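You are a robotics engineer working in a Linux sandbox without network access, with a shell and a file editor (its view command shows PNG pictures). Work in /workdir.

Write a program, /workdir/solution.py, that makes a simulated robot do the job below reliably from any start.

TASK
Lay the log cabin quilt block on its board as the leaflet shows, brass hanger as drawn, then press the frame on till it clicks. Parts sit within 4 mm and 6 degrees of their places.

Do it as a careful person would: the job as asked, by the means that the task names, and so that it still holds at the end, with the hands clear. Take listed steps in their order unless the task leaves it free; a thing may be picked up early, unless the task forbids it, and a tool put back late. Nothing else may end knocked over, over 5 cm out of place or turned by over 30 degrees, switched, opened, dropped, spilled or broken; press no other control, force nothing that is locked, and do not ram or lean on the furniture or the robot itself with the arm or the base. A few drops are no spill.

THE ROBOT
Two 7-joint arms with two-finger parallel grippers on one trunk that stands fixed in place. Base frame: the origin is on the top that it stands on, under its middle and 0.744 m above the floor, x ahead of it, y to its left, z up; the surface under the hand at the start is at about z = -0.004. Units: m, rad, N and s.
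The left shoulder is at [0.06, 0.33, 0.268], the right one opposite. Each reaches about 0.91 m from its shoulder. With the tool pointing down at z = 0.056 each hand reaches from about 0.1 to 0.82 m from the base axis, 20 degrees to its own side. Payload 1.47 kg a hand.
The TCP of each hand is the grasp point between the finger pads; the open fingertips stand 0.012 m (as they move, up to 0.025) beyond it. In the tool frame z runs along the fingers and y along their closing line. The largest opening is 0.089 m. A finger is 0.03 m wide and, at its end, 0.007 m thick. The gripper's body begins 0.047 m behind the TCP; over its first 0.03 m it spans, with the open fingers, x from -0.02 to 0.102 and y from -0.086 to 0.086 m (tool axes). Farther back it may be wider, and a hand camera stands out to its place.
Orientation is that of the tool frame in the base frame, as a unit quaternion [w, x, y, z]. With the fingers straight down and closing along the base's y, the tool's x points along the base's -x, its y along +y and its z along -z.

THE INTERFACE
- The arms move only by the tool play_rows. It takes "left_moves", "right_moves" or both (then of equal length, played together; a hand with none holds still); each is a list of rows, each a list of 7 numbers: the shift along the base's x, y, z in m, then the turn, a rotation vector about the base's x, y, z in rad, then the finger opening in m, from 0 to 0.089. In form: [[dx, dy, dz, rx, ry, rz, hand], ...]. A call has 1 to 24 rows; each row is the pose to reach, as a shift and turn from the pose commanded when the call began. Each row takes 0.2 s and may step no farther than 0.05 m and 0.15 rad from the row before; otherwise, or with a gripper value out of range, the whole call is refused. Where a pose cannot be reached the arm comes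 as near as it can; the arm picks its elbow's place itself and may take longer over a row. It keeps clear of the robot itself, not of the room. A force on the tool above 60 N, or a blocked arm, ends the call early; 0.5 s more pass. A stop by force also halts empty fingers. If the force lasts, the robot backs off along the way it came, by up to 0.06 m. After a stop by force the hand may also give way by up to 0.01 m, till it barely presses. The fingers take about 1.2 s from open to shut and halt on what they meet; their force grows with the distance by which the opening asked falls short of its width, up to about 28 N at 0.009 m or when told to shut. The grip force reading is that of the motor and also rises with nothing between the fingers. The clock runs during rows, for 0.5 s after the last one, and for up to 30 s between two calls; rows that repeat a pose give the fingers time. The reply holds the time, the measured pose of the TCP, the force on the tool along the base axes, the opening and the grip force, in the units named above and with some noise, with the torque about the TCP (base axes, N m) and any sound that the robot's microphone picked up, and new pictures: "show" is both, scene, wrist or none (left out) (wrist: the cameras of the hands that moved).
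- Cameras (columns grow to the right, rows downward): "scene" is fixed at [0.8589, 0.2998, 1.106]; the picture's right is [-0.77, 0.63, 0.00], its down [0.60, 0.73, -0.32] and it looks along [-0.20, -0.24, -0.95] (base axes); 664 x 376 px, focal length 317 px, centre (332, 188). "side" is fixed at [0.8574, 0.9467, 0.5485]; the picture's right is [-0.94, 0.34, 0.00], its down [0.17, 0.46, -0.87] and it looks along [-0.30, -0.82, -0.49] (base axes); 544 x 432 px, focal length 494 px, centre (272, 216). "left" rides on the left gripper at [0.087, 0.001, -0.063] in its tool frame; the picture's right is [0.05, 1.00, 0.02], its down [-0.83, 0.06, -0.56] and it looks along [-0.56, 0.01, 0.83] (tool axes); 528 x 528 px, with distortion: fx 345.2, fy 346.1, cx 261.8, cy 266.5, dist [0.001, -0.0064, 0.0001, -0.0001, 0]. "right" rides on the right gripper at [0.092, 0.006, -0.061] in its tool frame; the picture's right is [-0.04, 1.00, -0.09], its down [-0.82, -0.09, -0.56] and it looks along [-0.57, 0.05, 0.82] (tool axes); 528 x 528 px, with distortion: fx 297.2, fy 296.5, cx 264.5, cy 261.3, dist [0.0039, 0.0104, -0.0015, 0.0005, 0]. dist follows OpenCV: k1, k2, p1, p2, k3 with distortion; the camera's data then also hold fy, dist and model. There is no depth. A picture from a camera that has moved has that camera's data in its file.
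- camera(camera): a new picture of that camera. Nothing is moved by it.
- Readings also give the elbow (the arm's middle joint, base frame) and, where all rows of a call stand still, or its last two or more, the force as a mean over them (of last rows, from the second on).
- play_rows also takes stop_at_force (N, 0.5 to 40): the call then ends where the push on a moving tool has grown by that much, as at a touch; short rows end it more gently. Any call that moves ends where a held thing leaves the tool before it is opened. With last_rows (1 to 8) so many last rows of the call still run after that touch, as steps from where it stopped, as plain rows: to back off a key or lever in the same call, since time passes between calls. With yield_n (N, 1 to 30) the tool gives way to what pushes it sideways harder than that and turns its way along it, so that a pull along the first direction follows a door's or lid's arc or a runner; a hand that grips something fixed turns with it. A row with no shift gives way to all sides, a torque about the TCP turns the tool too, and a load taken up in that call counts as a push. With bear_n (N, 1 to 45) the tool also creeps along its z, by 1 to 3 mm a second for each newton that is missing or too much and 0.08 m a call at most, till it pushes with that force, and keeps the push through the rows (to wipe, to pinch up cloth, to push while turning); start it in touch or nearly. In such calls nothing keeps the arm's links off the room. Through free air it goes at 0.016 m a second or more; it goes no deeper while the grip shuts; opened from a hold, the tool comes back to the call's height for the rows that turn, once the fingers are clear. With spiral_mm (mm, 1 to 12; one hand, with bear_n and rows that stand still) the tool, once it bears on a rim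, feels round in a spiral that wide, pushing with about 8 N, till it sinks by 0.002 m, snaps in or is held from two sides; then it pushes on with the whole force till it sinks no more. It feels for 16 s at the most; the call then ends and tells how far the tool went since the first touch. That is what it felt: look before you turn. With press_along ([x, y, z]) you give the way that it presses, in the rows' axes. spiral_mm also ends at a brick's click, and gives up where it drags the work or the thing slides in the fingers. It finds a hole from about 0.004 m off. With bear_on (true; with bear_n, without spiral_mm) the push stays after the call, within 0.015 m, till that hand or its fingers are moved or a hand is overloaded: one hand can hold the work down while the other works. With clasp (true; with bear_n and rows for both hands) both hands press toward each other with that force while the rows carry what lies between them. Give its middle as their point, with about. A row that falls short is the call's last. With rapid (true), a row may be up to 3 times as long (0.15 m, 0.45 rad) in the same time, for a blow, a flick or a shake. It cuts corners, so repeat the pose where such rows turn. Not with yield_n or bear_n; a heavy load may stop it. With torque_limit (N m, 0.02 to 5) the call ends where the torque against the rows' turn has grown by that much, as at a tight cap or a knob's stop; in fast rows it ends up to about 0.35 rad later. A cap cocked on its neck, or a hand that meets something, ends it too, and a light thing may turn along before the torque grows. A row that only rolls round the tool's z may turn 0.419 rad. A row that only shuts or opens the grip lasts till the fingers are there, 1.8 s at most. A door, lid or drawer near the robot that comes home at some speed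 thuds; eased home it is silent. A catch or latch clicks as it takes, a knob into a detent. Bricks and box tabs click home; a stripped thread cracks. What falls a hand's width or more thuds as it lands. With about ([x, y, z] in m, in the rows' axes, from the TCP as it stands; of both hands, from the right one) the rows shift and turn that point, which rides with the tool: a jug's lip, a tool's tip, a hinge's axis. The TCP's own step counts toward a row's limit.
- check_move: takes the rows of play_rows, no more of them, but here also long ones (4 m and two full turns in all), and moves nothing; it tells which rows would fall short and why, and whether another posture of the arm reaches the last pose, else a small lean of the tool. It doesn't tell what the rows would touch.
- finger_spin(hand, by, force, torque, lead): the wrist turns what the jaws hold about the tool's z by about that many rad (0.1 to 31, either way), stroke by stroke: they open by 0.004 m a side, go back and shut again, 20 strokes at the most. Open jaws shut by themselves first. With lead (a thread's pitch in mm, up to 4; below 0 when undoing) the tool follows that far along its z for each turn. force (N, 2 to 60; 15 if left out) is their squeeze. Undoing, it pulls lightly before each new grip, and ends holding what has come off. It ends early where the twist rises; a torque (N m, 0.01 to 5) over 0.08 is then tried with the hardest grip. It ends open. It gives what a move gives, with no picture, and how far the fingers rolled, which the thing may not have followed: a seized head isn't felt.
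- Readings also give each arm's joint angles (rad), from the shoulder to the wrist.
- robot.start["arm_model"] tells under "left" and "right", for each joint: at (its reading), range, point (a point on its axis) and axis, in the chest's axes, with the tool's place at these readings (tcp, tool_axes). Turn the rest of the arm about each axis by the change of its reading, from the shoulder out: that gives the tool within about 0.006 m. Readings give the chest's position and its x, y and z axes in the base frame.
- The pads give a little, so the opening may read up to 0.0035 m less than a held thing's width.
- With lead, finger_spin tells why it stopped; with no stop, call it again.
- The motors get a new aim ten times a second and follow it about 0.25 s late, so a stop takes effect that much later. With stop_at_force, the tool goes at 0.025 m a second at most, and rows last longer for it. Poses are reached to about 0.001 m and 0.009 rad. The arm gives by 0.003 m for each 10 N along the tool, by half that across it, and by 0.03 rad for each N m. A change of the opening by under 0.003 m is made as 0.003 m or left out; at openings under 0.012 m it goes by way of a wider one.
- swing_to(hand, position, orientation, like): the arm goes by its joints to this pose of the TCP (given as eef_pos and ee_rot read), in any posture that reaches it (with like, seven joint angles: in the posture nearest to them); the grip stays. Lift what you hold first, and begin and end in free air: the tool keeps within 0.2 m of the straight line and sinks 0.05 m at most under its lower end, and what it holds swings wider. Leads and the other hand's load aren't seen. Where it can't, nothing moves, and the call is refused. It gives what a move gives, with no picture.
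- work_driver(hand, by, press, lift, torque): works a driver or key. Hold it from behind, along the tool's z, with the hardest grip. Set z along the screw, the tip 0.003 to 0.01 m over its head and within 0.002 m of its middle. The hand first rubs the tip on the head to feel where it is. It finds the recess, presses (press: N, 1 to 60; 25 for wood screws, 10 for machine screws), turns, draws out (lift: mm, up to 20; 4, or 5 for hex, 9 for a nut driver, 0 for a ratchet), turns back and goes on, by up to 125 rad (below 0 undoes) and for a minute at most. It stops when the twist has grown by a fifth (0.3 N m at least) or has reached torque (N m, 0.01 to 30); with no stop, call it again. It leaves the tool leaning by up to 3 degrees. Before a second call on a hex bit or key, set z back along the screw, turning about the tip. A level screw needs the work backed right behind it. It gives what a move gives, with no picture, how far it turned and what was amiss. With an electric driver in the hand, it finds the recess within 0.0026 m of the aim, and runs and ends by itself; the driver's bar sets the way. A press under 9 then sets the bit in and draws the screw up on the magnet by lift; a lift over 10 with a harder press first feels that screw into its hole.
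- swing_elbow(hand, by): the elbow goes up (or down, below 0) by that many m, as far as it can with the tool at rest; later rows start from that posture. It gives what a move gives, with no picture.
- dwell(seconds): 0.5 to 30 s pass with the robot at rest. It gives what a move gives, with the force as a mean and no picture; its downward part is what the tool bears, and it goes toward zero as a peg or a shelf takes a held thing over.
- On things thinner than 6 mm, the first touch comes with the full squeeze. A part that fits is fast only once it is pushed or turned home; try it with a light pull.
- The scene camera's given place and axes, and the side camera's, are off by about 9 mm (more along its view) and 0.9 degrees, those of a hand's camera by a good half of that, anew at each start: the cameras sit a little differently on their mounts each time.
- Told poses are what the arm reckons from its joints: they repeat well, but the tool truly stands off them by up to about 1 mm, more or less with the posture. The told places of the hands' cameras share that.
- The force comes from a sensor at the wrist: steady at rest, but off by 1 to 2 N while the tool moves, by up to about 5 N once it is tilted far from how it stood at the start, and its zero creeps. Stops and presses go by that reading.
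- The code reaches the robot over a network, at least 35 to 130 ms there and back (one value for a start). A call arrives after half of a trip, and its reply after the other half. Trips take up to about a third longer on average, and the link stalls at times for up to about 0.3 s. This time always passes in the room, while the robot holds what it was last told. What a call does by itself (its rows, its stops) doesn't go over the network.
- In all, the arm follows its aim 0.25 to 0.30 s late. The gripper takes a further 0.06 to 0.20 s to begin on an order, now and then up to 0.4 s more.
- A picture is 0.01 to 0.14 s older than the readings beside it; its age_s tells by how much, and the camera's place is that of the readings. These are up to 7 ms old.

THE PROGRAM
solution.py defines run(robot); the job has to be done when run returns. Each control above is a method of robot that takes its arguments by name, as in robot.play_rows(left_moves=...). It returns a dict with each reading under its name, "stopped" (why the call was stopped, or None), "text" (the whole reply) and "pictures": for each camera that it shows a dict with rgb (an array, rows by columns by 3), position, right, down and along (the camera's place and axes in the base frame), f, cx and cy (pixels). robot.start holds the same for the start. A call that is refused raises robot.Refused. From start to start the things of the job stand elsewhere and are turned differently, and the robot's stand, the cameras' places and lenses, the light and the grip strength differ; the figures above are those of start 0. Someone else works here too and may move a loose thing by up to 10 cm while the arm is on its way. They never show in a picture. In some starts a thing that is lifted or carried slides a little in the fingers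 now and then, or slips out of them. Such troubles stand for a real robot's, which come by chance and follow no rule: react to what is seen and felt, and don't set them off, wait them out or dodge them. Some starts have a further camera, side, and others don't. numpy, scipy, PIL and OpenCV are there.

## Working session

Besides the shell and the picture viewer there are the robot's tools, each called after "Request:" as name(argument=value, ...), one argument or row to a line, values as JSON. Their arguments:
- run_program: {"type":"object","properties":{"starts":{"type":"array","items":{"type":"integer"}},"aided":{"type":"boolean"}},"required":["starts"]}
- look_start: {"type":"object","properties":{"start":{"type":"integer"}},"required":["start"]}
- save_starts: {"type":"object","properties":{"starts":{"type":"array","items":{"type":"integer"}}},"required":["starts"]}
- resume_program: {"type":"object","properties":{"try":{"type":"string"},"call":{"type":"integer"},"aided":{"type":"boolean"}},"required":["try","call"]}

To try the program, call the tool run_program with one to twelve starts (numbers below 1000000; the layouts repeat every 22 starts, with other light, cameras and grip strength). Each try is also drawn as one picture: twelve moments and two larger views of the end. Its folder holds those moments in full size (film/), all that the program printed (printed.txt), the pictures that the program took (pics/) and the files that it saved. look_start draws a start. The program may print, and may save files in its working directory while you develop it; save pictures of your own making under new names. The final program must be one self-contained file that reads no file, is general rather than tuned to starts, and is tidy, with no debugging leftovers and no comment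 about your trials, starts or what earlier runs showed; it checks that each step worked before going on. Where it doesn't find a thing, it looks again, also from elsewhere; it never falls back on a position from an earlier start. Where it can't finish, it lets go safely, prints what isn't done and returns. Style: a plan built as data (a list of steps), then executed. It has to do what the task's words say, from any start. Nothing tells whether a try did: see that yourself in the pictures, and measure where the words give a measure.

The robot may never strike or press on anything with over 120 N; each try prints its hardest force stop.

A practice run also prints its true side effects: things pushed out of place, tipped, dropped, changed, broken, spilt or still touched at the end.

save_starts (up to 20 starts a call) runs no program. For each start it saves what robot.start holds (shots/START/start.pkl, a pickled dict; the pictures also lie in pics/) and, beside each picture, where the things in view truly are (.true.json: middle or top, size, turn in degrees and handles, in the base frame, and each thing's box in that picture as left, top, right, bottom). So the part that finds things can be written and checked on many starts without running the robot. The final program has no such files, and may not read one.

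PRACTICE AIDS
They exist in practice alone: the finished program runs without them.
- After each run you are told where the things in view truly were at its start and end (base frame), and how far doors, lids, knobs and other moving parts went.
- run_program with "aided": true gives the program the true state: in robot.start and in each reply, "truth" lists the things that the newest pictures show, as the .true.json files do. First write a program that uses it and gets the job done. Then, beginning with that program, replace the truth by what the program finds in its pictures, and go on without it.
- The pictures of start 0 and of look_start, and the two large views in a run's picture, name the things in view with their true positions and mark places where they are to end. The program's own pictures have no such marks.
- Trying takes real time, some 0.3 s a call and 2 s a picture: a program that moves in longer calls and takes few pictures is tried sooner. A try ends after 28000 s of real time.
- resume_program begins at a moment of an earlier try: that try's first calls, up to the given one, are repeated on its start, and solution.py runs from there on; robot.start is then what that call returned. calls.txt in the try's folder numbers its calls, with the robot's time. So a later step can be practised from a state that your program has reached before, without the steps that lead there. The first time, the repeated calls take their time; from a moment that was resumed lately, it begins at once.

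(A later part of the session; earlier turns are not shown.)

```bash
cd /workdir && cat src/c_spot.py src/d_arm.py
```

```text
# ---------------------------------------------------------------- spotting things

def plan_grid(centre, half, step, yaw=0.0):
    """A level square grid of points; columns run along the yaw."""
    span = np.arange(-half, half + step / 2, step)
    axes = turned(Z * yaw)
    return centre + span[None, :, None] * axes[:, 0] + span[:, None, None] * axes[:, 1]


def spot_square(view, thing, centre, half, scale=1.0):
    """The likeliest place of the empty board or the frame around a point on its support, with a score."""
    step = 0.004

    def sides(image, away, width, other=None):
        """Means along the four sides of a square round each point."""
        bands = cv2.blur(image, (width, 35)), cv2.blur(image if other is None else other, (35, width))
        return np.array([np.roll(band, sign * round(away * scale / step), axis)
                         for band, axis in zip(bands, (1, 0)) for sign in (1, -1)])

    def as_board(plan):
        """Thin lines on all four sides of a plain middle of the same shade."""
        light = plan[..., 2] + 0.2 * (plan[..., 1] - plan[..., 0])
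        slope_y, slope_x = np.clip(np.gradient(light), -0.1, 0.1)
        lines = sides(abs(cv2.blur(slope_x, (1, 15))), RIM_OUT, 9, abs(cv2.blur(slope_y, (15, 1))))
        shade = cv2.blur(light, (25, 25)) - sides(light, RIM_OUT, 3)
        clutter = cv2.blur(np.hypot(slope_x, slope_y), (25, 25))
        return 20 * (np.exp(np.log(lines + 1e-4).mean(0)) - clutter) - 3 * np.maximum(abs(shade) - 0.15, 0).mean(0)

    def as_frame(plan):
        """Four like bars of dark wood that stand out both ways."""
        bars = sides(plan, BAR, 3)
        contrast = np.minimum([norm(bars - sides(plan, BAR + d, 3)) for d in (-0.02, 0.02)], 0.5)
        unlike = norm(bars - bars.mean(0)).max(0) + np.maximum(norm((bars.mean(0) - WALNUT) * [1, 1, 0.5]) - 0.15, 0)
        return 2 * (contrast.mean((0, 1)) + contrast.min((0, 1)) - unlike)

    tints = tint(cv2.GaussianBlur(view.image, (0, 0), 0.7))
    best = (-np.inf, None)
    for yaw in np.arange(0, np.pi / 2, np.pi / 48):
        grid = plan_grid(centre + Z * RIM_TOP, half + 0.13, step, yaw)
        pixels = view.project(grid)
        scores = (as_frame if thing == "frame" else as_board)(view.sample(pixels, tints))
        scores[(abs(grid - centre)[..., :2].max(-1) > half) | ~view.inside(pixels, 30)] = -np.inf
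        k = np.unravel_index(scores.argmax(), scores.shape)
        if scores[k] > best[0]:
            best = float(scores[k]), Body(thing, grid[k] - Z * RIM_TOP, turned(Z * yaw), scale)
    return best


def hanger_evidence(view, board):
    """How plainly the view shows a ring at the hanger's place."""
    rays = np.array([turned(Z * angle)[:, 1] for angle in np.linspace(-2, 2, 21)])
    centres = HANGER_AT + np.array(list(product(*[np.linspace(-0.002, 0.002, 5)] * 2, [0])))[:, None]
    steps = []
    for radius in HANGER_RADII:
        within, without = (tint(view.sample(view.project(board.world(centres + (radius + d) * rays))))
                           for d in (-0.0015, 0.0015))
        steps.append(np.percentile(norm(within - without), 30, axis=1))
    return float(np.min(steps, 0).max() * view.sees(board.world(HANGER_AT)))


def turned_to_hanger(views, board):
    """The board with its y toward the hanger; None if the views leave that in doubt."""
    boards = [replace(board, axes=board.axes @ turned(Z * k * np.pi / 2)) for k in range(4)]
    evidence = [np.mean([hanger_evidence(view, b) for view in views]) for b in boards]
    print("hanger", np.array(evidence))  # DEV
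    return boards[np.argmax(evidence)] if max(evidence) > 1.5 * sorted(evidence)[2] + 0.02 else None


def tint_misfit(piece, tints):
    fabric = FABRICS[piece.colour]
    return norm((tints - fabric.tint) / fabric.spread)


def print_misfit(piece, deviations):
    return norm(np.log((deviations + 0.02) / np.add(FABRICS[piece.colour].print, 0.02))) / 0.25


def clearness(view, body):
    """How clearly the piece's fabric lies at this place and ends at its outline, up to 1."""
    half = half_size(body.thing)
    grid = top_grid(half, 0.03)
    tints = tint(view.sample(view.project(body.world(grid))))
    shown = view.sees(body.world(grid))

    def covered(longer, wider):
        box = Box(body.position, body.axes, body.scale * half + [longer, wider, 0])
        return hidden(view.eye, 2 * body.world(grid) - view.eye, [box])

    top = shown & (abs(grid[:, :2]) < half[:2] - 0.0015).all(1)
    around = shown & ~covered(0.002, 0.002)
    inner = [top & (sign * grid[:, k] > half[k] - 0.009) for k in (0, 1) for sign in (1, -1)]
    outer = [around & covered(*grown) & (sign * grid[:, k] > 0)
             for k, grown in enumerate([(0.009, -0.002), (-0.002, 0.008)]) for sign in (1, -1)]
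    if min(part.sum() for part in inner + outer) < 8:
        return 0.0

    def likeness(part):
        own, other = (np.exp(-cdist(tints[part], tints[pool][::pool.sum() // 300 + 1], "sqeuclidean",
                                    w=[400, 400, 200])).mean(1) + 1e-5 for pool in (top, np.any(outer, 0)))
        return np.mean(own / (own + other))

    misfit = np.hypot(tint_misfit(body.thing, tints[top].mean(0)), print_misfit(body.thing, tints[top].std(0)))
    return float(min(map(likeness, inner)) - max(map(likeness, outer)) - 0.2 * max(misfit - 3.5, 0))


class Overhead:
    """A view redrawn from above, round a point at the height of the pieces' tops."""
    STEP = 0.002

    def __init__(self, view, centre, half):
        self.view, self.centre, self.half = view, centre, half
        fine = plan_grid(centre, half, self.STEP / 2)
        self.grid = fine[::2, ::2]
        colours = view.sample(view.project(fine))
        self.sharp, self.soft, self.broad = (tint(cv2.GaussianBlur(colours, (0, 0), blur)[::2, ::2])
                                             for blur in (0.7, 3.0, 4.5))
        self.plain = tint(cv2.medianBlur(colours.astype(np.uint8), 13)[::2, ::2].astype(np.float32))
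        self.printed = np.sqrt(abs(cv2.blur((self.sharp - self.plain) ** 2, (11, 11))))
        self.shown = view.sees(self.grid)

    def sample(self, layer, points):
        return self.view.sample((points - self.grid[0, 0, :2]) / self.STEP, layer)

    def guesses(self, piece, scale, count=4):
        """Rough places where a bar of the piece's size and colour stands out."""
        pattern = np.array(FABRICS[piece.colour].print)
        likely = self.shown & (tint_misfit(piece, self.broad) < 4.5) & (self.printed > 0.25 * pattern).all(-1)
        likely[::2, ::2] = likely[1::2, 1::2] = False
        tops = self.grid[likely][np.argsort(tint_misfit(piece, self.broad[likely]))[:4000]]
        if not len(tops):
            return
        long, wide, high = half_size(piece) * scale
        cells = np.linspace(0.007 - long, long - 0.007, piece.length + 2)
        rows = np.linspace(0.005 - wide, wide - 0.005, piece.width + 2)
        sides = [[(x, s * wide, 0, s) for x in cells] for s in (1, -1)]
        sides += [[(s * long, y, s, 0) for y in rows] for s in (1, -1)]
        rim = np.concatenate(sides)
        splits = np.cumsum([len(side) for side in sides])[:-1]
        sight = self.view.eye - tops
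        flank = sight[:, :2] * 2 * high / (sight[:, 2:] + 2 * high)
        yaws = np.arange(0, np.pi / piece.width, np.pi / (12 + 4 * piece.length))
        scores = []
        for yaw in yaws:
            spin = turned(Z * yaw)[:2, :2]
            border, out = tops[:, None, :2] + rim[:, :2] @ spin.T, rim[:, 2:] @ spin.T
            inner = self.sample(self.soft, border - 0.007 * out)
            outer = self.sample(self.plain, border + 0.005 * out + flank[:, None] * (flank @ out.T > 0)[..., None])
            mean = inner.mean(1, keepdims=True)
            stands_out = norm((outer - mean) * [1, 1, 0.6])
            strays = np.maximum(norm((inner - mean) * [1, 1, 0.6]) - 0.7 * norm(pattern), 0)
            edge = (stands_out - strays) / (stands_out + strays + 0.12)
            by_side = np.array([part.mean(1) for part in np.split(edge, splits, 1)])
            misfit = np.hypot(tint_misfit(piece, mean[:, 0]),
                              print_misfit(piece, self.sample(self.sharp, border - 0.007 * out).std(1)))
            scores.append(by_side.mean(0) + 0.5 * by_side.min(0) - 0.015 * misfit ** 2)
        best_yaw, best = yaws[np.argmax(scores, 0)], np.max(scores, 0)
        for _ in range(count):
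            k = best.argmax()
            if best[k] > 0.1:
                yield Body(piece, tops[k] - Z * high, turned(Z * best_yaw[k]), scale)
                best[(abs((tops - tops[k]) @ turned(Z * best_yaw[k])) < [long, wide + 0.005, 1]).all(1)] = 0

    def spot(self, thing, scale):
        """The likely places of a piece or the frame, as (clearness, body)."""
        if thing == "frame":
            score, body = spot_square(self.view, thing, self.centre - Z * THICK * scale, self.half, scale)
            if score < 0.2:
                return []
            body, share = refine(self.view, search(self.view, body, 0.012, 0.05), LYING)
            return [(min(score, 1.0) * share, body)]
        bodies = [refine(self.view, search(self.view, body, 0.012, 1.2 * thing.width / thing.length ** 1.5, steps=8), LYING)[0]
                  for body in self.guesses(thing, scale)]
        return [(clearness(self.view, body), body) for body in bodies]

# ---------------------------------------------------------------- the arms

OPEN = 0.089
PAD_THICK, PAD_WIDE = 0.007, 0.030
# A finger's thickness from so far behind its tip.
FINGER_PROFILE = [(0.0, PAD_THICK), (0.011, 0.014), (0.05, 0.022), (0.057, 0.035), (0.064, 0.06)]
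WRIST_BACK, WRIST_UP = 0.076, 0.247
WRIST_RANGE = (0.15, 0.635)
HIGH = 0.38
TOUCH = 3.0


class Trouble(Exception):
    """Something didn't go as planned; the step may be tried again."""


def tip_length(opening):
    """How far the fingertips stand beyond the TCP."""
    return float(np.interp(opening, [0, 0.02, 0.04, 0.06, OPEN], [0.0243, 0.025, 0.0237, 0.021, 0.0119]))


def pointing_down(position, yaw):
    return Pose(np.asarray(position, float), turned(Z * yaw) @ np.diag([1.0, -1.0, -1.0]))


class Arm:
    """One arm, with its hand camera."""

    def __init__(self, robot, side):
        self.robot, self.side = robot, side
        self.reply = robot.start
        self.model = robot.start["arm_model"][side]
        self.chest = np.array(robot.start["chest position"])
        self.shoulder = self.chest + self.model["point"][0]
        self.aim = self.pose
        self.opening = OPEN
        self.mount = np.zeros(6)
        self.clicked = False
        self.parked = False
        self.held = None

    def read(self, name):
        return np.array(self.reply[f"{self.side}_{name}"])

    @property
    def pose(self):
        return Pose(self.read("eef_pos"), Rotation.from_quat(np.roll(self.read("ee_rot"), -1)).as_matrix())

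    @property
    def gap(self):
        return float(self.read("finger_gap"))

    @property
    def yaw(self):
        return heading(self.aim.axes[:, 0])

    def bearing(self, position):
        return heading(position - self.shoulder)

    def radius(self, position):
        return float(norm((position - self.shoulder)[:2]))

    def polar(self, radius, bearing, z):
        return at_height(self.shoulder + radius * turned(Z * bearing)[:, 0], z)

    def twist(self, position, yaw):
        """The last joint's angle for a tool that points down."""
        return wrap(yaw - self.bearing(position))

    def radii(self, z):
        """The nearest and farthest reach from the shoulder for a tool that points down."""
        rise = z + WRIST_UP - self.shoulder[2]
        return WRIST_BACK + np.sqrt(np.maximum(np.square(WRIST_RANGE) - rise ** 2, WRIST_RANGE[0] ** 2))

    def spare_reach(self, position):
        near, far = self.radii(position[2])
        return min(self.radius(position) - near, far - self.radius(position))

    def within_reach(self, position, spare=0.015):
        near, far = self.radii(position[2])
        radius = np.clip(self.radius(position), near + spare, far - spare)
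        return self.polar(radius, self.bearing(position), position[2])

    def easy_yaw(self, position, yaw, period=np.pi):
        """Of the yaws that serve equally, the one that turns the camera away from the robot."""
        ahead = 0.7 * self.bearing(position)
        return ahead + wrap(yaw - ahead, period)

    def tips_at(self, position, yaw, opening):
        """The pose with the fingertips at a place: upright, or leaning as far as the reach demands."""
        excess = self.radius(position) - self.radius(self.within_reach(position + Z * 0.06))
        lean = -np.arcsin(np.clip(excess / WRIST_UP, -0.5, 0.5))
        axes = turned(lean * turned(Z * self.bearing(position))[:, 1]) @ pointing_down(position, yaw).axes
        return Pose(position - tip_length(opening) * axes[:, 2], axes)

    def tip_corners(self):
        tool = self.pose
        corners = product((PAD_WIDE / 2, -PAD_WIDE / 2), np.array([1, -1]) * (self.gap / 2 + PAD_THICK))
        return tool.position + np.array([(x, y, tip_length(self.gap)) for x, y in corners]) @ tool.axes.T

    def tool_pose(self, angles):
        """Forward kinematics."""
        axes, origin = np.eye(3), self.chest
        for angle, at, point, axis in zip(angles, *(self.model[k] for k in ("at", "point", "axis"))):
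            spin = turned(np.multiply(axis, angle - at))
            axes, origin = axes @ spin, origin + axes @ (point - spin @ point)
        return Pose(origin + axes @ self.model["tcp"], axes @ np.transpose(self.model["tool_axes"]))

    def swing(self, goal):
        """Go by the joints to a pose, into the posture with the elbow up."""
        def error(angles):
            tool = self.tool_pose(angles)
            return np.r_[tool.position - goal.position, rotvec(tool.axes @ goal.axes.T) / 3, angles[2] / 50]

        like = least_squares(error, [0, 0.3, 0, 1.8, 0, 1.2, 0], bounds=np.transpose(self.model["range"])).x
        self.reply = self.robot.swing_to(
            hand=self.side, position=goal.position.tolist(), like=like.tolist(),
            orientation=np.roll(Rotation.from_matrix(goal.axes).as_quat(), 1).tolist())
        self.aim = goal
        if self.reply["stopped"] or not self.arrived():
            self.aim = self.pose
            raise Trouble(f"the {self.side} arm didn't finish its swing")

    def arrived(self):
        return (norm(self.pose.position - self.aim.position) < 0.004
                and norm(rotvec(self.pose.axes @ self.aim.axes.T)) < 0.03)

    def path(self, start, goal, pace):
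        """Poses from start to goal, in an arc round the shoulder and within the last joint's range."""
        def unfolded(pose):
            yaw = heading(pose.axes[:, 0])
            lean = rotvec(pointing_down(pose.position, yaw).axes.T @ pose.axes)
            return np.r_[self.radius(pose.position), self.bearing(pose.position), pose.position[2],
                         self.bearing(pose.position) + self.twist(pose.position, yaw), lean]

        a, b = unfolded(start), unfolded(goal)
        d = b - a
        count = max(norm(d[:3] * [1, max(a[0], b[0]), 1]) / pace, (abs(d[3]) + norm(d[4:])) / 0.14, 1)
        poses = []
        for state in np.linspace(a, b, int(np.ceil(count)) + 1)[1:]:
            upright = pointing_down(self.polar(*state[:3]), state[3])
            poses.append(Pose(upright.position, upright.axes @ turned(state[4:])))
        return poses

    def move(self, *goals, opening=None, pace=0.045, rest=0, **options):
        """Go through the goals and rest for some rows. Returns whether a touch ended the move."""
        if opening is not None:
            self.opening = float(opening)
        poses = [self.aim]
        for goal in goals:
            poses += self.path(poses[-1], goal, pace)
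        poses = poses[1:] + poses[-1:] * rest
        while poses:
            batch, poses = poses[:22], poses[22:]
            rows = [np.r_[p.position - self.aim.position, rotvec(p.axes @ self.aim.axes.T), self.opening].tolist()
                    for p in batch]
            self.reply = self.robot.play_rows(**{f"{self.side}_moves": rows}, **options)
            self.clicked |= "click" in self.reply["text"]
            self.aim = batch[-1]
            stopped = self.reply["stopped"]
            if stopped and "as was asked" in stopped:
                on_line = min(batch, key=lambda p: norm(p.position - self.pose.position))
                self.aim = Pose(self.pose.position, on_line.axes)
                return True
            if "bear_n" in options:
                self.aim = Pose(self.pose.position, self.aim.axes)
            if stopped or "out of reach" in self.reply["text"] or not self.arrived():
                self.aim = self.pose
                raise Trouble(f"the {self.side} arm didn't arrive ({stopped or 'it fell short'})")
        return False

    def shift(self, by, **options):
        return self.move(Pose(self.aim.position + by, self.aim.axes), **options)

    def lift(self, z, **options):
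        """Straight up to at least this height."""
        if self.aim.position[2] < z - 0.001:
            self.shift(Z * (z - self.aim.position[2]), **options)

    def lower(self, by):
        """Slowly down. Returns whether it touched something."""
        return self.shift(-Z * by, pace=0.004, stop_at_force=TOUCH)

    def set_fingers(self, opening):
        self.move(self.aim, opening=opening, rest=2)

    def rise(self):
        """Up to above everything on the table."""
        if self.aim.position[2] < HIGH - 0.005:
            self.lift(0.07)
            self.move(*(pointing_down(self.within_reach(at_height(self.aim.position, z)), self.yaw)
                        for z in np.linspace(self.aim.position[2], HIGH, 3)[1:]))

    def park(self):
        if not self.parked:
            bearing = 1.35 * np.sign(self.shoulder[1])
            self.rise()
            self.swing(pointing_down(self.polar(0.36, bearing, HIGH), bearing))
            self.parked = True

    def travel(self, goal, **options):
        """Go to a pose; with an empty hand and a long way, over everything on the table."""
        if self.held is None and norm((goal.position - self.aim.position)[:2]) > 0.16:
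            self.rise()
            self.swing(Pose(self.within_reach(at_height(goal.position, HIGH)), goal.axes))
        self.move(goal, **options)

    def feel_top(self, position, yaw, spread):
        """The height of what lies at a place, by touch with shut fingers; None if nothing is met."""
        self.set_fingers(0.0)
        self.move(self.tips_at(position + Z * (spread + 0.03), yaw, 0.0), self.tips_at(position + Z * spread, yaw, 0.0))
        return self.tip_corners()[:, 2].min() if self.lower(2 * spread) else None

    def finger_boxes(self, margin=0.001):
        tool, boxes = self.pose, []
        for side, (begin, thick) in product((1, -1), FINGER_PROFILE):
            centre = [0, side * (self.gap + thick) / 2, tip_length(self.gap) - (begin + 0.075) / 2]
            half = np.array([PAD_WIDE, thick, 0.075 - begin]) / 2 + margin
            boxes.append(Box(tool.position + tool.axes @ centre, tool.axes, half))
        return boxes

    def look(self):
        picture = self.robot.camera(camera=self.side)["pictures"][self.side]
        return View(picture, self.mount, self.finger_boxes())

    def look_at(self, point, yaw, height, slant=0.45, aside=0.0):
        """A picture of a point from a camera so high above it."""
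        goal = pointing_down(point, yaw)
        place = point + goal.axes @ [slant * height - 0.09, aside, 0.062 - height]
        self.lift(min(place[2], point[2] + 0.08))
        self.travel(Pose(self.within_reach(place), goal.axes), opening=None if self.held else OPEN, rest=2)
        return self.look()

    def sweep(self, bearings):
        """Pictures of the table from high above, at these bearings toward the arm's own side."""
        self.rise()
        views = []
        for bearing in np.sign(self.shoulder[1]) * bearings:
            upright = pointing_down(self.polar(0.52, bearing, HIGH), bearing)
            self.swing(Pose(upright.position, upright.axes @ turned(Y * 0.35)))
            self.set_fingers(OPEN)
            views.append(self.look())
        return views
```

```bash
cd /workdir && cat src/e_job.py src/x_frame.py src/x_frame2.py src/dev.py
```

```text
# ---------------------------------------------------------------- the job

GRIP_DEPTH = 0.0075
STAND_OFF = 0.0035
NUDGE = 0.0008
CARRY = 0.045
NEARER, FARTHER = 0, 1


def name(thing):
    return thing if isinstance(thing, str) else f"{thing.colour} {thing.length} x {thing.width} piece"


def require(condition, complaint):
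    if not condition:
        raise Trouble(complaint)


def shows_fabric(view, body):
    tints = top_tints(view, body)
    print("   fabric", tint_misfit(body.thing, tints.mean(0)).round(1), print_misfit(body.thing, tints.std(0)).round(1))  # DEV
    return tint_misfit(body.thing, tints.mean(0)) < 6


class Job:
    """What is known of the things on the table, and the actions on them."""

    def __init__(self, robot):
        self.robot = robot
        self.arms = [Arm(robot, side) for side in ("left", "right")]
        self.board = None
        self.sweeps = 0
        self.overview = {}
        self.loose = {}
        self.laid = {}

    @property
    def scale(self):
        return self.board.scale

    @property
    def table(self):
        return self.board.position[2]

    def use(self, arm):
        """Get the other arm out of this one's way."""
        for other in self.arms:
            if other is not arm:
                other.park()
        arm.parked = False
        return arm

    def arm_for(self, *places):
        """The arm that best reaches all the places, or else the first."""
        def merit(arm):
            spare = [arm.spare_reach(at_height(place, self.table + 0.08)) for place in places]
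            return 1 + min(spare) if min(spare) > 0.015 else spare[0]

        return max(self.arms, key=merit)

    # ---- looking

    def survey(self):
        bearings = np.array([0.6, -0.1, -0.8]) + 0.3 * np.sin(2 * self.sweeps)
        self.sweeps += 1
        self.overview = {arm: self.use(arm).sweep(bearings) for arm in self.arms}

    def find_board(self):
        self.survey()
        score, board = max((spot_square(view, "board", at_height(view.eye, 0.0), 0.35)
                            for views in self.overview.values() for view in views), key=lambda found: found[0])
        print("board", score, board.position)  # DEV
        require(score > 0.3, "no board is in sight")
        self.board = board
        self.arms.sort(key=lambda arm: -arm.spare_reach(board.position))

    def calibrate_camera(self, which):
        """Measure a hand camera's mount on the board; the nearer arm comes first and also feels its height."""
        arm = self.use(self.arms[which])
        views, boards, centre = [], [], self.board.position
        for twist, height, aside in [(1.5, 0.30, 0), (2.3, 0.22, 0.03), (0.5, 0.17, -0.03),
                                     (-0.7, 0.28, 0.06), (-1.5, 0.19, 0), (-2.3, 0.28, -0.06)]:
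            yaw = arm.bearing(centre) + twist
            if min(other.radius(centre + 0.13 * turned(Z * yaw)[:, 0]) for other in self.arms) < 0.2:
                continue
            view = arm.look_at(centre, yaw, height, aside=aside)
            board = search(view, spot_square(view, "board", centre, 0.12)[1], 0.012, 0.05, 0.1, 5)
            board, share = refine(view, search(view, board, 0.003, 0.01, 0.02, 3), ANYHOW)
            print("cal", board.position, round(board.scale, 3), round(share, 2))  # DEV
            if share > 0.5:
                views.append(view)
                boards.append(board)
                centre = at_height(board.position, self.table)
        require(len(views) >= 3, "the board's edges don't show")
        self.board = replace(self.board, position=centre)
        height = self.table
        if which == NEARER:
            floor = arm.feel_top(centre + Z * FLOOR, arm.bearing(centre), 0.025)
            require(floor is not None, "the board wasn't felt")
            height = floor - FLOOR * boards[0].scale
        mount, board, error = calibrate(views, boards, height)
        print("mount", mount, board.position, board.scale, error)  # DEV
        require(error < 0.6, "the pictures of the board disagree")
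        board = turned_to_hanger(views, board)
        require(board, "the hanger doesn't show")
        arm.mount, self.board = mount, board
        for view in self.overview[arm]:
            view.remount(mount)

    def overheads(self):
        top = self.table + TRAY_FLOOR + THICK * self.scale
        return [Overhead(view, arm.polar(0.5, arm.bearing(view.eye), top), 0.36)
                for arm, views in self.overview.items() for view in views]

    def sightings(self, overheads, thing):
        """Where the pictures show a loose thing, the clearest first, as (clearness, body)."""
        found = []
        for overhead in overheads:
            found += overhead.spot(thing, self.scale)
            if any(score > 0.95 for score, _ in found):
                break
        return sorted((f for f in found if f[0] > 0.2), key=lambda f: -f[0])

    def find_parts(self):
        overheads = self.overheads()
        for thing in [*PIECES, "frame"]:
            for score, body in self.sightings(overheads, thing)[:1]:
                print(name(thing), round(score, 2), body.position)  # DEV
                self.loose[thing] = body

    def guesses(self, thing):
        """Places to look for a thing: where it was, what shows round there, and what a new survey shows."""
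        if thing in self.loose:
            yield self.loose[thing]
            place = at_height(self.loose[thing].position, self.table + TRAY_FLOOR + THICK * self.scale)
            arm = self.use(self.arm_for(place))
            view = arm.look_at(place, arm.bearing(place), 0.32, slant=0.55)
            yield from (body for _, body in self.sightings([Overhead(view, place, 0.2)], thing)[:2])
        self.survey()
        yield from (body for _, body in self.sightings(self.overheads(), thing)[:3])

    def locate(self, thing, goal):
        """Find a loose thing from close by. Returns the arm that is over it, and the body."""
        for guess in self.guesses(thing):
            arm = self.use(self.arm_for(guess.position, goal))
            yaw = arm.easy_yaw(guess.position, guess.yaw)
            view = arm.look_at(guess.position, yaw, 0.27 if thing == "frame" else 0.2, slant=0.5)
            top = at_height(guess.position, self.table + TRAY_FLOOR + THICK * self.scale)
            for score, body in self.sightings([Overhead(view, top, 0.13)], thing)[:1]:
                print("   close", arm.side, round(score, 2), body.position, body.position - guess.position)  # DEV
                if score > 0.6:
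                    self.loose[thing] = body
                    return arm, body
        raise Trouble(f"the {name(thing)} wasn't found")

    def block_boxes(self):
        return [box for body in self.laid.values() for box in body.carried_by(self.board).boxes(0.002)]

    def see_board(self, view, screens=()):
        """Bring the board's place up to date. Returns whether the view shows it about where it was."""
        screens = [*screens, *self.block_boxes()]
        board, share = refine(view, self.board, LEVEL, (6, 3, 2), screens)
        print("   board", round(share, 2), (board.position - self.board.position)[:2] * 1e3, round(board.yaw - self.board.yaw, 4))  # DEV
        if share > 0.5:
            self.board = board
        return share > 0.5

    # ---- handling

    def seat(self, piece):
        """Where a piece lies when it is snug against its outer neighbour."""
        pitch, out = CELL - PLAY, np.array(piece.out)
        middle = [piece.x * pitch, piece.y * pitch, FLOOR + THICK / 2] + out * (POCKET - 4 * pitch)
        return Body(piece, self.board.world(middle), self.board.axes @ turned(Z * out[0] * np.pi / 2), self.scale)

    def pick_up(self, arm, body):
        piece, half = body.thing, half_size(body.thing) * self.scale
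        yaw = arm.easy_yaw(body.position, body.yaw, np.pi / piece.width)
        top = arm.feel_top(body.position + Z * half[2], yaw, 0.01)
        require(top is not None, "nothing was felt there")
        print("   top", round((top - body.position[2] - half[2]) * 1e3, 2), round((top - self.table - 2 * half[2]) * 1e3, 2))  # DEV
        opening = 2 * half[1] + 0.006
        arm.shift(Z * 0.005)
        arm.set_fingers(opening)
        view = arm.look()
        body = before = Body(piece, at_height(body.position, top - half[2]), turned(Z * yaw), self.scale)
        body, share = refine(view, search(view, body, 0.003, 0.02, steps=5), LEVEL)
        print("   hover", round(share, 2), before.local(body.position) * 1e3, round(body.yaw - before.yaw, 4))  # DEV
        require(share > 0.4 and shows_fabric(view, body), "it isn't under the fingers")
        arm.move(arm.tips_at(at_height(body.position, top + 0.004), body.yaw, opening), rest=1)
        require(not arm.lower(0.004 + GRIP_DEPTH), "the fingers met something beside it")
        arm.set_fingers(2 * half[1] - 0.006)
        arm.held = body.relative_to(arm.pose)
        print("   gap", arm.gap, 2 * half[1], arm.held.position * 1e3)  # DEV
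        require(abs(arm.gap - 2 * half[1]) < 0.002, "the fingers didn't close on its width")
        arm.shift(Z * (self.table + CARRY + half[2] - body.position[2]), pace=0.015)

    def holding_at(self, arm, goal):
        """The tool's pose that puts the held thing at a goal."""
        axes = goal.axes @ arm.held.axes.T
        return Pose(goal.position - axes @ arm.held.position, axes)

    def lay(self, piece):
        print("LAY", name(piece))  # DEV
        arm, body = self.locate(piece, self.seat(piece).position)
        self.pick_up(arm, body)
        half = half_size(piece) * self.scale
        yaw = arm.easy_yaw(self.seat(piece).position, self.seat(piece).yaw, np.pi / piece.width)

        def over_seat(height, ahead=0.0, out=0.0, tilt=0.0):
            seat = self.seat(piece)
            outward = self.board.axes @ piece.out
            forward = np.cross(Z, outward)
            corner, spin = forward * half[0] - Z * half[2], turned(-tilt * outward)
            place = seat.position + height * Z + ahead * forward + out * outward + corner - spin @ corner
            return self.holding_at(arm, Pose(place, spin @ turned(Z * (yaw + wrap(seat.yaw - yaw, np.pi / 2)))))

        place = at_height(self.board.position + 0.02 * turned(Z * yaw)[:, 0], self.table + CARRY + half[2])
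        arm.move(self.holding_at(arm, Pose(place, turned(Z * yaw))), pace=0.03, rest=1)
        wall = (THICK if self.laid else RIM_TOP - FLOOR) * self.scale
        tilt = 0.0035 / half[0]
        slack = (POCKET - (8 - piece.length) * (CELL - PLAY) / 2) * self.scale - half[0]
        for k in range(2):
            view = arm.look()
            was = arm.held.carried_by(arm.pose)
            held, share = refine(view, was, IN_GRIP, (5, 2))
            print("   held", round(share, 2), was.local(held.position) * 1e3, rotvec(was.axes.T @ held.axes))  # DEV
            arm.held = held.relative_to(arm.pose)
            self.see_board(view, held.boxes(0.002))
            if k == 0:
                arm.move(over_seat(wall + 0.012, slack - STAND_OFF, -STAND_OFF, tilt), pace=0.03, rest=1)
        arm.move(over_seat(wall + 0.004, slack - STAND_OFF, -STAND_OFF, tilt))
        require(not arm.lower(0.0075), "its first end didn't go in")
        arm.move(over_seat(wall - 0.0035, slack + NUDGE, -STAND_OFF, tilt), pace=0.002)
        print("   pushed", arm.read("ft_force"))  # DEV
        arm.move(over_seat(wall - 0.0035, slack + NUDGE, -STAND_OFF), over_seat(wall - 0.0055, NUDGE, -STAND_OFF),
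                 over_seat(-0.003, NUDGE, -STAND_OFF), pace=0.002, stop_at_force=TOUCH)
        left = arm.held.carried_by(arm.pose).position[2] - self.seat(piece).position[2]
        print("   down", round(left * 1e3, 2), arm.read("ft_force"), arm.read("torque"))  # DEV
        require(left < wall - 0.0045, "it didn't go in")
        arm.move(over_seat(left + 0.001, NUDGE, -STAND_OFF), over_seat(left + 0.001, NUDGE, NUDGE), pace=0.002)
        print("   slid", self.seat(piece).local(arm.held.carried_by(arm.pose).position) * 1e3, arm.read("ft_force"))  # DEV
        arm.set_fingers(2 * half[1] + 0.005)
        arm.held = None
        arm.shift(Z * 0.03, pace=0.015)
        self.laid[piece] = self.seat(piece).relative_to(self.board)
        del self.loose[piece]
        view = arm.look_at(self.board.position, yaw, 0.2)
        self.see_board(view)
        seat = self.seat(piece)
        del self.laid[piece]
        screens = [box for b in self.laid.values() for box in b.carried_by(self.board).boxes(-0.001)] + self.board.boxes(-0.001)
        body, share = refine(view, seat, LEVEL, screens=screens)
        print("   laid", round(share, 2), seat.local(body.position) * 1e3, round(body.yaw - seat.yaw, 4), shows_fabric(view, body))  # DEV
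        self.laid[piece] = body.relative_to(self.board)

    def withdraw(self):
        for arm in self.arms:
            arm.park()


def run(robot):
    job = Job(robot)
    job.find_board()
    job.calibrate_camera(NEARER)
    job.calibrate_camera(FARTHER)
    job.find_parts()
    for piece in PIECES:
        for attempt in range(3):
            try:
                job.lay(piece)
                break
            except Trouble as trouble:
                print("RETRY", trouble)
                if any(arm.held for arm in job.arms) or attempt == 2:
                    raise
        checkpoint(job)  # DEV
    job.withdraw()
    checkpoint(job)  # DEV

def run(robot):
    job=Job(robot); restore(job,'010_start4/ck505.pkl'); s=job.scale
    arm,fr=job.locate('frame',job.board.position)
    cands=[replace(fr,axes=fr.axes@turned(Z*k*np.pi/2)) for k in range(4)]
    fr=min(cands,key=lambda f:abs(wrap(f.yaw-0)))
    for side in (1,):
        grip=fr.world([0,side*.088,FRAME_TOP]); yaw=fr.yaw
        top=arm.feel_top(grip,yaw,.01); print('top',top-grip[2],top-job.table)
        fr=replace(fr,position=at_height(fr.position,top-FRAME_TOP*s))
        arm.shift(Z*.005); arm.set_fingers(.032); v=arm.look(); f2,q=refine(v,fr,LEVEL,(6,3,2)); print('hover',q,fr.local(f2.position),f2.yaw-fr.yaw); fr=f2
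        arm.move(arm.tips_at(fr.world([0,side*.088,FRAME_TOP])+Z*.004,fr.yaw,.032)); print(arm.lower(.004+.009)); arm.set_fingers(0.012); print('gap',arm.gap)
        arm.held=fr.relative_to(arm.pose); arm.shift(Z*.045,pace=.015,rest=1)
        v=arm.look(); w=arm.held.carried_by(arm.pose); f2,q=refine(v,w,(.002,.001,.0005,.03,.01,.005,0),(6,3,2)); print('held',q,w.local(f2.position),rotvec(w.axes.T@f2.axes)); arm.held=f2.relative_to(arm.pose)
        goal=lambda h:job.holding_at(arm,Pose(job.board.position+Z*h,turned(Z*(fr.yaw+wrap(job.board.yaw-fr.yaw,np.pi/2)))))
        arm.move(goal(.045),pace=.02,rest=1)
        v=arm.look(); w=arm.held.carried_by(arm.pose); f2,q=refine(v,w,(.002,.001,.0005,.03,.01,.005,0),(6,3,2)); print('held',q,w.local(f2.position),rotvec(w.axes.T@f2.axes)); arm.held=f2.relative_to(arm.pose)
        arm.move(goal(.033),rest=1); print(arm.lower(.025),job.board.local(arm.held.carried_by(arm.pose).position),arm.read('torque'))
        v=arm.look()
        arm.set_fingers(.032); arm.held=None; arm.shift(Z*.03,pace=.015)
        fr=replace(job.board,thing='frame',position=job.board.position+Z*.016)
        v=arm.look_at(job.board.position,arm.yaw,.22); f2,q=refine(v,fr,ANYHOW,(6,3,2)); print('on',q,job.board.local(f2.position),rotvec(job.board.axes.T@f2.axes))
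        for k in range(2):
          for n in (X,Y,-X,-Y):
            p=job.board.world(n*.088+Z*(FLOOR+FRAME_TOP)); y=arm.easy_yaw(p,heading(job.board.axes@n)+np.pi/2)
            top=arm.feel_top(p,y,.015); print('side',n,(top-p[2])*1e3)
            if k==0:
              for F in(10,25,44):
                arm.move(arm.aim,rest=4,bear_n=F); print(F,(arm.tip_corners()[:,2].mean()-p[2])*1e3,arm.read('ft_force'),arm.clicked,arm.reply['text'].split('time:')[0][:200])
            arm.shift(Z*.02)
        arm.look_at(job.board.position,arm.yaw,.22)
    job.withdraw()

def run(robot):
    job=Job(robot); restore(job,'010_start4/ck505.pkl'); s=job.scale
    L,R=job.arms
    def raw(dz,n,**k):
        L.reply=R.reply=r=robot.play_rows(left_moves=[[0,0,dz,0,0,0,0]]*n,right_moves=[[0,0,dz,0,0,0,0]]*n,**k)
        return [l for l in r['text'].split('\n') if not l.startswith(('left','right','chest','time'))]
    n=max((X,-X,Y,-Y),key=lambda n:(job.board.axes@n)[1])
    P=[job.board.world(k*n*.088+Z*(FLOOR+FRAME_TOP)) for k in(1,-1)]
    for a,p,y in zip((L,R),P,(.2,-.2)):
        a.parked=False; a.set_fingers(0); a.travel(a.tips_at(p+Z*.05,y,0))
    for F in (4,8,12,16,22,30,44,0):
        for a,p,y in zip((L,R),P,(.2,-.2)): print('side',(a.feel_top(p,y,.008)-p[2])*1e3)
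        if F:
            p0=L.pose.position,R.pose.position; t=raw(0,8,bear_n=F); print('  ',F,(L.pose.position-p0[0])*1e3,L.read('ft_force'),(R.pose.position-p0[1])*1e3,R.read('ft_force'),t)
        print(raw(.045,2)); L.aim=L.pose; R.aim=R.pose
    job.withdraw()

# ---- dev harness
import pickle as _pk, time as _time, builtins as _bi
class _Rec:
    def __init__(s, robot):
        s._r=robot; s.start=robot.start; s.Refused=robot.Refused; s.log=[]; s.t=0; s.truth=robot.start.get('truth')
        s._add('start',{},robot.start)
    def _add(s,name,kw,r):
        q=dict(r)
        if q.get('pictures'):
            q['pictures']={c:{**p,'rgb':cv2.imencode('.png',p['rgb'],[cv2.IMWRITE_PNG_COMPRESSION,1])[1]} for c,p in q['pictures'].items()}
            s.truth=r.get('truth')
            for p in r['pictures'].values(): p['call']=len(s.log)
        s.t=r.get('time',s.t); s.log.append((name,kw,q))
    def __getattr__(s,name):
        f=getattr(s._r,name)
        def call(**kw):
            try: r=f(**kw)
            except s.Refused as e:
                s.log.append((name,kw,{'refused':str(e)})); raise
            s._add(name,kw,r); return r
        return call
def checkpoint(job):
    f=lambda b:(tuple(b.thing) if not isinstance(b.thing,str) else b.thing,b.position,b.axes,b.scale)
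    _pk.dump(dict(board=f(job.board),loose=[f(b) for b in job.loose.values()],laid=[f(b) for b in job.laid.values()],arms=[(a.mount,a.parked,a.opening) for a in job.arms],t=job.robot.t),open(f'ck{len(job.robot.log)-1}.pkl','wb'))
def restore(job,path):
    d=_pk.load(open('/workdir/runs/'+path,'rb')); g=lambda t:Body(t[0] if isinstance(t[0],str) else Piece(*t[0]),*t[1:])
    job.board=g(d['board']); job.loose={b.thing:b for b in map(g,d['loose'])}; job.laid={b.thing:b for b in map(g,d['laid'])}
    for a,x in zip(job.arms,d['arms']): a.mount,a.parked,a.opening=x
_run=run
def run(robot):
    global print, refine
    rec=_Rec(robot); t0=_time.time()
    np.set_printoptions(precision=4,suppress=True,linewidth=200)
    print=lambda *a: _bi.print(f'[{len(rec.log)-1} {rec.t:.0f}s]',*a,file=open('dbg.txt','a'))
    fits=[]; _refine=refine
    def refine(view,body,*a,**k):
        b,q=_refine(view,body,*a,**k); fits.append((view.picture.get('call'),b.thing if isinstance(b.thing,str) else tuple(b.thing),b.position,b.axes,b.scale,q,body.position,body.axes)); return b,q
    try: _run(rec)
    except Trouble as e: print('TROUBLE',e)
    finally:
        _pk.dump(fits,open('fits.pkl','wb')); _pk.dump(rec.log,open('log.pkl','wb')); _bi.print('real',round(_time.time()-t0),open('dbg.txt').read()[-90:])
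```

```bash
cd /workdir && cat util.py calls.py fits.py && cat runs/010_start4/dbg.txt | head -90 && ls runs/010_start4 runs/014_start4 && ls v
```

```text
import pickle,json,glob,cv2,numpy as np
def load(s):
    d=pickle.load(open(f'/workdir/shots/{s}/start.pkl','rb'))
    T={}
    for f in glob.glob(f'/workdir/shots/{s}/pics/*.true.json'):
        for t in json.load(open(f))['things']:
            T[(t['name'],tuple(t['centre']))]=t
    return d,list(T.values())
def proj(p,X):
    X=np.asarray(X,float); R=np.array([p['right'],p['down'],p['along']])
    c=(X-p['position'])@R.T
    z=np.maximum(c[...,2],1e-3)
    x=c[...,0]/z;y=c[...,1]/z
    if 'dist' in p:
        k1,k2,p1,p2,k3=p['dist']; r=x*x+y*y; g=1+k1*r+k2*r*r+k3*r**3
        x,y=x*g+2*p1*x*y+p2*(r+2*x*x),y*g+p1*(r+2*y*y)+2*p2*x*y
    return np.stack([p['f']*x+p['cx'],p.get('fy',p['f'])*y+p['cy']],-1)
def rect(p,o,a,b,w,h,interp=cv2.INTER_CUBIC):
    j,i=np.meshgrid(np.arange(w),np.arange(h))
    X=np.asarray(o)+j[...,None]*np.asarray(a)+i[...,None]*np.asarray(b)
    uv=proj(p,X).astype(np.float32)
    return cv2.remap(p['rgb'],uv[...,0],uv[...,1],interp)
def grid(ims,n):
    ims=list(ims)
    while len(ims)%n: ims.append(np.zeros_like(ims[0]))
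    return np.vstack([np.hstack(ims[i:i+n]) for i in range(0,len(ims),n)])
def save(name,im): cv2.imwrite('/workdir/v/'+name,np.ascontiguousarray(im[:,:,::-1]) if im.ndim==3 else im)
def truth(s):
    "pieces in PIECES order, board, frame, leaflet"
    T=json.load(open(f'/workdir/shots/{s}/pics/000_scene.true.json'))['things']
    P=[t for t in T if t['name'] in('hearth square','quilt strip')]
    return P[::-1],{t['name']:t for t in load(s)[1]}
def loadlog(d):
    L=pickle.load(open(f'/workdir/runs/{d}/log.pkl','rb'))
    for n,kw,r in L:
        for p in (r.get('pictures') or {}).values(): p['rgb']=cv2.imdecode(p['rgb'],1)
    return L
def dbg(d):
    import re
    return [(int(m[1]),m[2]) for m in (re.match(r'\[(\d+) \d+s\] (.*)',l) for l in open(f'/workdir/runs/{d}/dbg.txt')) if m]
def draw(v,bodies,outline,col=(0,255,0),im=None,k=1):
    im=cv2.resize(v.picture['rgb'],None,fx=k,fy=k,interpolation=cv2.INTER_CUBIC) if im is None else im
    for b in bodies:
        for p in v.project(b.world(outline(v,b).point)): cv2.circle(im,tuple(np.round(((p+.5)*k-.5)*16).astype(int).tolist()),12,col,-1,cv2.LINE_AA,4)
    return im
def crop(im,p,r,size,label=''):
    c=cv2.resize(cv2.getRectSubPix(im,(2*r,2*r),tuple(map(float,p))),(size,size))
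    for th,co in((3,(0,0,0)),(1,(255,255,255))): cv2.putText(c,label,(2,12),0,.4,co,th)
    return c
def code():
    return ''.join(open('/workdir/src/'+f).read() for f in('a_head.py','b_view.py','c_spot.py','d_arm.py','e_job.py'))+'''
np.set_printoptions(precision=4,suppress=True,linewidth=200)
class _R: pass
def mounts(run):
    L=pickle.load(open(f'/workdir/runs/{run}/log.pkl','rb')); M={}
    for i,t in dbg(run):
        if t.startswith('mount'):
            j=max(k for k in range(i+1) if L[k][0]=='camera'); M[L[j][1]['camera']]=np.array(t.split('[')[1].split(']')[0].split(),float)
    return M
def view_of(L,i,M={}):
    side=L[i][1]['camera']; r=_R(); r.start=L[0][2]; a=Arm(r,side); a.reply=next(L[k][2] for k in range(i,-1,-1) if 'left_eef_pos' in L[k][2])
    v=View(L[i][2]['pictures'][side],M.get(side,np.zeros(6)),a.finger_boxes()); v.arm=a; return v
'''
from util import *
import sys
from scipy.spatial.transform import Rotation as Ro
np.set_printoptions(precision=2,suppress=True,linewidth=200)
L=pickle.load(open(f'/workdir/runs/{sys.argv[1]}/log.pkl','rb')); prev=None
for i,(n,kw,r) in enumerate(L):
    if int(sys.argv[2])<=i<=int(sys.argv[3]):
        if n=='play_rows':
            s='left' if 'left_moves' in kw else 'right'; rows=np.array(kw[s+'_moves']); R=lambda q:Ro.from_quat(np.roll(q[s+'_ee_rot'],-1))
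            print(i,r['time'],len(rows),rows[-1]*1e3,'->',(np.array(r[s+'_eef_pos'])-prev[s+'_eef_pos'])*1e3,(R(r)*R(prev).inv()).as_rotvec()*1e3,r[s+'_ft_force'],(r['stopped'] or '')[:30])
            if len(sys.argv)>4: print('     ',r['text'].split('time:')[0][:300], r[s+'_joint angles'])
        else: print(i,n)
    if 'left_eef_pos' in r: prev=r
"usage: fits.py run[:mountrun] i j k ... [run2 ...]  -> v/b.png"
from util import *
import sys
exec(code()); ims=[]
for a in sys.argv[1:]:
    if 'start' in a:
        run=a.split(':')[0]; L=loadlog(run); M=mounts(a.split(':')[-1]); F=pickle.load(open(f'runs/{run}/fits.pkl','rb')); continue
    i=int(a); v=view_of(L,i,M)
    B=[Body(f[1] if isinstance(f[1],str) else Piece(*f[1]),*f[2:5]) for f in F if f[0]==i]
    im=draw(v,B,outline); cv2.putText(im,f'{run} {i}',(2,520),0,.5,(255,255,255),1); ims.append(im)
save('b.png',grid(ims,min(3,len(ims))))
[22 35s] board 0.9410722255706787 [0.5284 0.0259 0.    ]
[26 46s] cal [ 0.5206  0.0325 -0.0001] 0.95 1.0
[28 49s] cal [0.5186 0.0296 0.0006] 0.94 0.92
[30 53s] cal [ 0.5263  0.0314 -0.0001] 0.934 0.91
[32 56s] cal [ 0.5278  0.0242 -0.0004] 0.95 0.99
[34 58s] cal [0.5254 0.0208 0.0008] 0.934 0.93
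[36 61s] cal [ 0.5209  0.0188 -0.0008] 0.95 1.0
[39 71s] mount [-0.0019  0.0063  0.0031  0.0035  0.0012 -0.0023] [ 0.5228  0.0263 -0.0038] 0.9715111647748226 0.2535032834824016
[39 71s] hanger [0.2653 0.0121 0.0095 0.0207]
[45 82s] cal [ 0.5202  0.0321 -0.004 ] 0.95 0.96
[47 84s] cal [ 0.5171  0.0285 -0.0033] 0.94 0.95
[49 88s] cal [ 0.5246  0.0315 -0.0038] 0.94 0.9
[51 92s] cal [ 0.5307  0.0236 -0.0046] 0.95 0.99
[53 94s] cal [ 0.5278  0.0211 -0.0042] 0.94 0.99
[55 97s] cal [ 0.5237  0.0192 -0.0041] 0.95 1.0
[55 97s] mount [-0.0087 -0.0058 -0.0062  0.0019  0.0039 -0.0041] [ 0.5237  0.0258 -0.0038] 0.9711945089114042 0.20171328507748454
[55 97s] hanger [0.3502 0.0177 0.0177 0.0254]
[55 97s] purple 8 x 1 piece 0.99 [ 0.5676 -0.2812  0.0026]
[55 97s] purple 7 x 1 piece 0.96 [0.5723 0.3182 0.0052]
[55 97s] yellow 7 x 1 piece 0.99 [ 0.6162 -0.2773  0.0054]
[55 97s] yellow 6 x 1 piece 0.99 [0.6248 0.4119 0.0039]
[55 97s] blue 6 x 1 piece 0.96 [ 0.5089 -0.3309  0.0061]
[55 97s] blue 5 x 1 piece 0.95 [ 0.6713 -0.3885  0.0104]
[55 97s] pink 5 x 1 piece 0.98 [ 0.4547 -0.2306  0.0034]
[55 97s] pink 4 x 1 piece 1.0 [ 0.6827 -0.2575  0.0043]
[55 97s] teal 4 x 1 piece 1.0 [ 0.4491 -0.3784  0.0035]
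[55 97s] teal 3 x 1 piece 1.0 [0.6512 0.2557 0.0028]
[55 97s] cream 3 x 1 piece 1.0 [ 0.5206 -0.2153  0.0027]
[55 97s] cream 2 x 1 piece 1.0 [0.5935 0.5387 0.0016]
[55 97s] red 2 x 2 piece 1.0 [ 0.6142 -0.3989  0.0068]
[55 97s] frame 0.58 [0.5164 0.0555 0.0046]
[55 97s] LAY purple 8 x 1 piece
[59 125s]    close right 1.0 [ 0.5689 -0.2808  0.007 ] [0.0013 0.0004 0.0044]
[62 131s]    top 0.74 3.75
[65 134s]    hover 0.67 [ 0.2136 -0.1624  0.    ] 0.0001
[65 134s]    fabric 2.0 1.0
[68 138s]    gap 0.0192 0.019035412374663524 [-0.4456  0.984  24.4986]
[71 142s]    held 0.67 [0.131  0.7678 0.3561] [ 0.     -0.0016 -0.0021]
[71 142s]    board 0.82 [0.1637 0.1737] -0.0007
[73 144s]    held 0.61 [0.6359 0.1553 0.0288] [ 0.      0.0001 -0.0022]
[73 144s]    board 0.71 [-0.1058  0.1328] 0.0007
[76 147s]    pushed [-0.3 -0.4 -0.6]
[77 150s]    down 1.17 [ 0.  -0.1  0.5] [-0.01  0.06  0.  ]
[78 151s]    slid [ 0.9994 -0.1415  1.6182] [-0.2  0.9 -0.3]
[83 156s]    board 0.9 [ 0.4884 -0.4277] -0.0006
[83 156s]    fabric 2.2 0.9
[83 156s]    laid 0.67 [-0.396   0.4211  0.    ] 0.0005 True
[83 156s] LAY purple 7 x 1 piece
[88 166s]    close left 0.99 [0.5717 0.3206 0.0069] [-0.0006  0.0024  0.0017]
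[91 171s]    top 1.05 4.04
[94 174s]    hover 0.72 [0.5099 0.3765 0.    ] -0.0065
[94 174s]    fabric 1.6 1.3
[97 178s]    gap 0.0192 0.019035412374663524 [-0.7725  0.023  24.7119]
[100 183s]    held 0.83 [ 0.3098 -0.0166  0.575 ] [-0.      0.0014 -0.0027]
[100 183s]    board 0.6 [ 0.4574 -0.4708] 0.0031
[102 184s]    held 0.78 [ 0.0552 -0.03   -0.0523] [ 0.      0.     -0.0001]
[102 184s]    board 0.78 [-0.9472  0.9119] -0.0013
[105 188s]    pushed [-0.9  0.6  0.5]
[106 191s]    down 0.99 [-0.2  0.5  0.7] [-0.02  0.01  0.01]
[107 192s]    slid [0.7381 0.1448 1.6424] [0.5 0.6 0.1]
[112 197s]    board 0.99 [-0.2427 -1.4162] 0.0025
[112 197s]    fabric 1.1 0.2
[112 197s]    laid 0.75 [-0.4369  0.5668  0.    ] 0.0002 True
[112 197s] LAY yellow 7 x 1 piece
[117 206s]    close right 1.0 [ 0.6167 -0.279   0.0057] [ 0.0005 -0.0017  0.0003]
[120 212s]    top 1.95 3.68
[123 215s]    hover 0.94 [ 1.9564 -0.0291  0.    ] -0.0038
[123 215s]    fabric 2.1 2.5
[126 219s]    gap 0.0192 0.019035412374663524 [-0.4094  0.6459 25.0696]
[129 224s]    held 0.72 [-0.1453  0.1155  0.0677] [-0.      0.0051  0.0044]
[129 224s]    board 0.96 [0.4592 0.0296] -0.0028
[131 225s]    held 0.72 [0.1086 0.4291 0.3791] [-0.      0.0002 -0.0007]
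[131 225s]    board 0.86 [-0.1055 -0.0539] 0.0025
[134 228s]    pushed [0.9 0.9 0. ]
[135 231s]    down 6.16 [ 0.5  0.2 -0.5] [-0.03  0.08  0.  ]
[136 232s]    slid [-1.2853  1.2861  7.4752] [ 0.6 -0.4  0.3]
[140 236s]    board 0.84 [-1.461  -0.0963] -0.0026
[140 236s]    fabric 1.7 2.0
[140 236s]    laid 0.54 [-0.3445 -0.9447  0.    ] 0.0076 True
[140 236s] LAY yellow 6 x 1 piece
[145 248s]    close left 0.99 [0.6238 0.4136 0.006 ] [-0.001   0.0016  0.0022]
[148 253s]    top 1.89 3.98
[151 256s]    hover 0.83 [0.3559 0.0387 0.    ] -0.0016
[151 256s]    fabric 2.1 2.5
[154 260s]    gap 0.0192 0.019035412374663524 [ 0.1605  0.2861 24.7696]
[157 265s]    held 0.87 [-0.1809  0.1491  0.5963] [ 0.     -0.0058 -0.0013]
[157 265s]    board 0.49 [-0.0558 -0.0341] 0.0026
[159 266s]    held 0.93 [ 0.5696 -0.0782  0.2103] [ 0.     -0.0027 -0.001 ]
[159 266s]    board 0.75 [-0.4195 -0.1388] 0.0008
[162 270s]    pushed [ 0.9 -0.6  0.3]
runs/010_start4:
calls.txt
ck112.pkl
ck140.pkl
ck169.pkl
ck261.pkl
ck288.pkl
ck315.pkl
ck342.pkl
ck369.pkl
ck419.pkl
ck447.pkl
ck475.pkl
ck503.pkl
ck505.pkl
ck83.pkl
dbg.txt
film
film.png
log.pkl
pics
printed.txt
solution.py

runs/014_start4:
calls.txt
dbg.txt
film
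film.png
fits.pkl
log.pkl
printed.txt
solution.py
a.png
b.png
scene0.png
scene1.png
scene2.png
scene3.png
```

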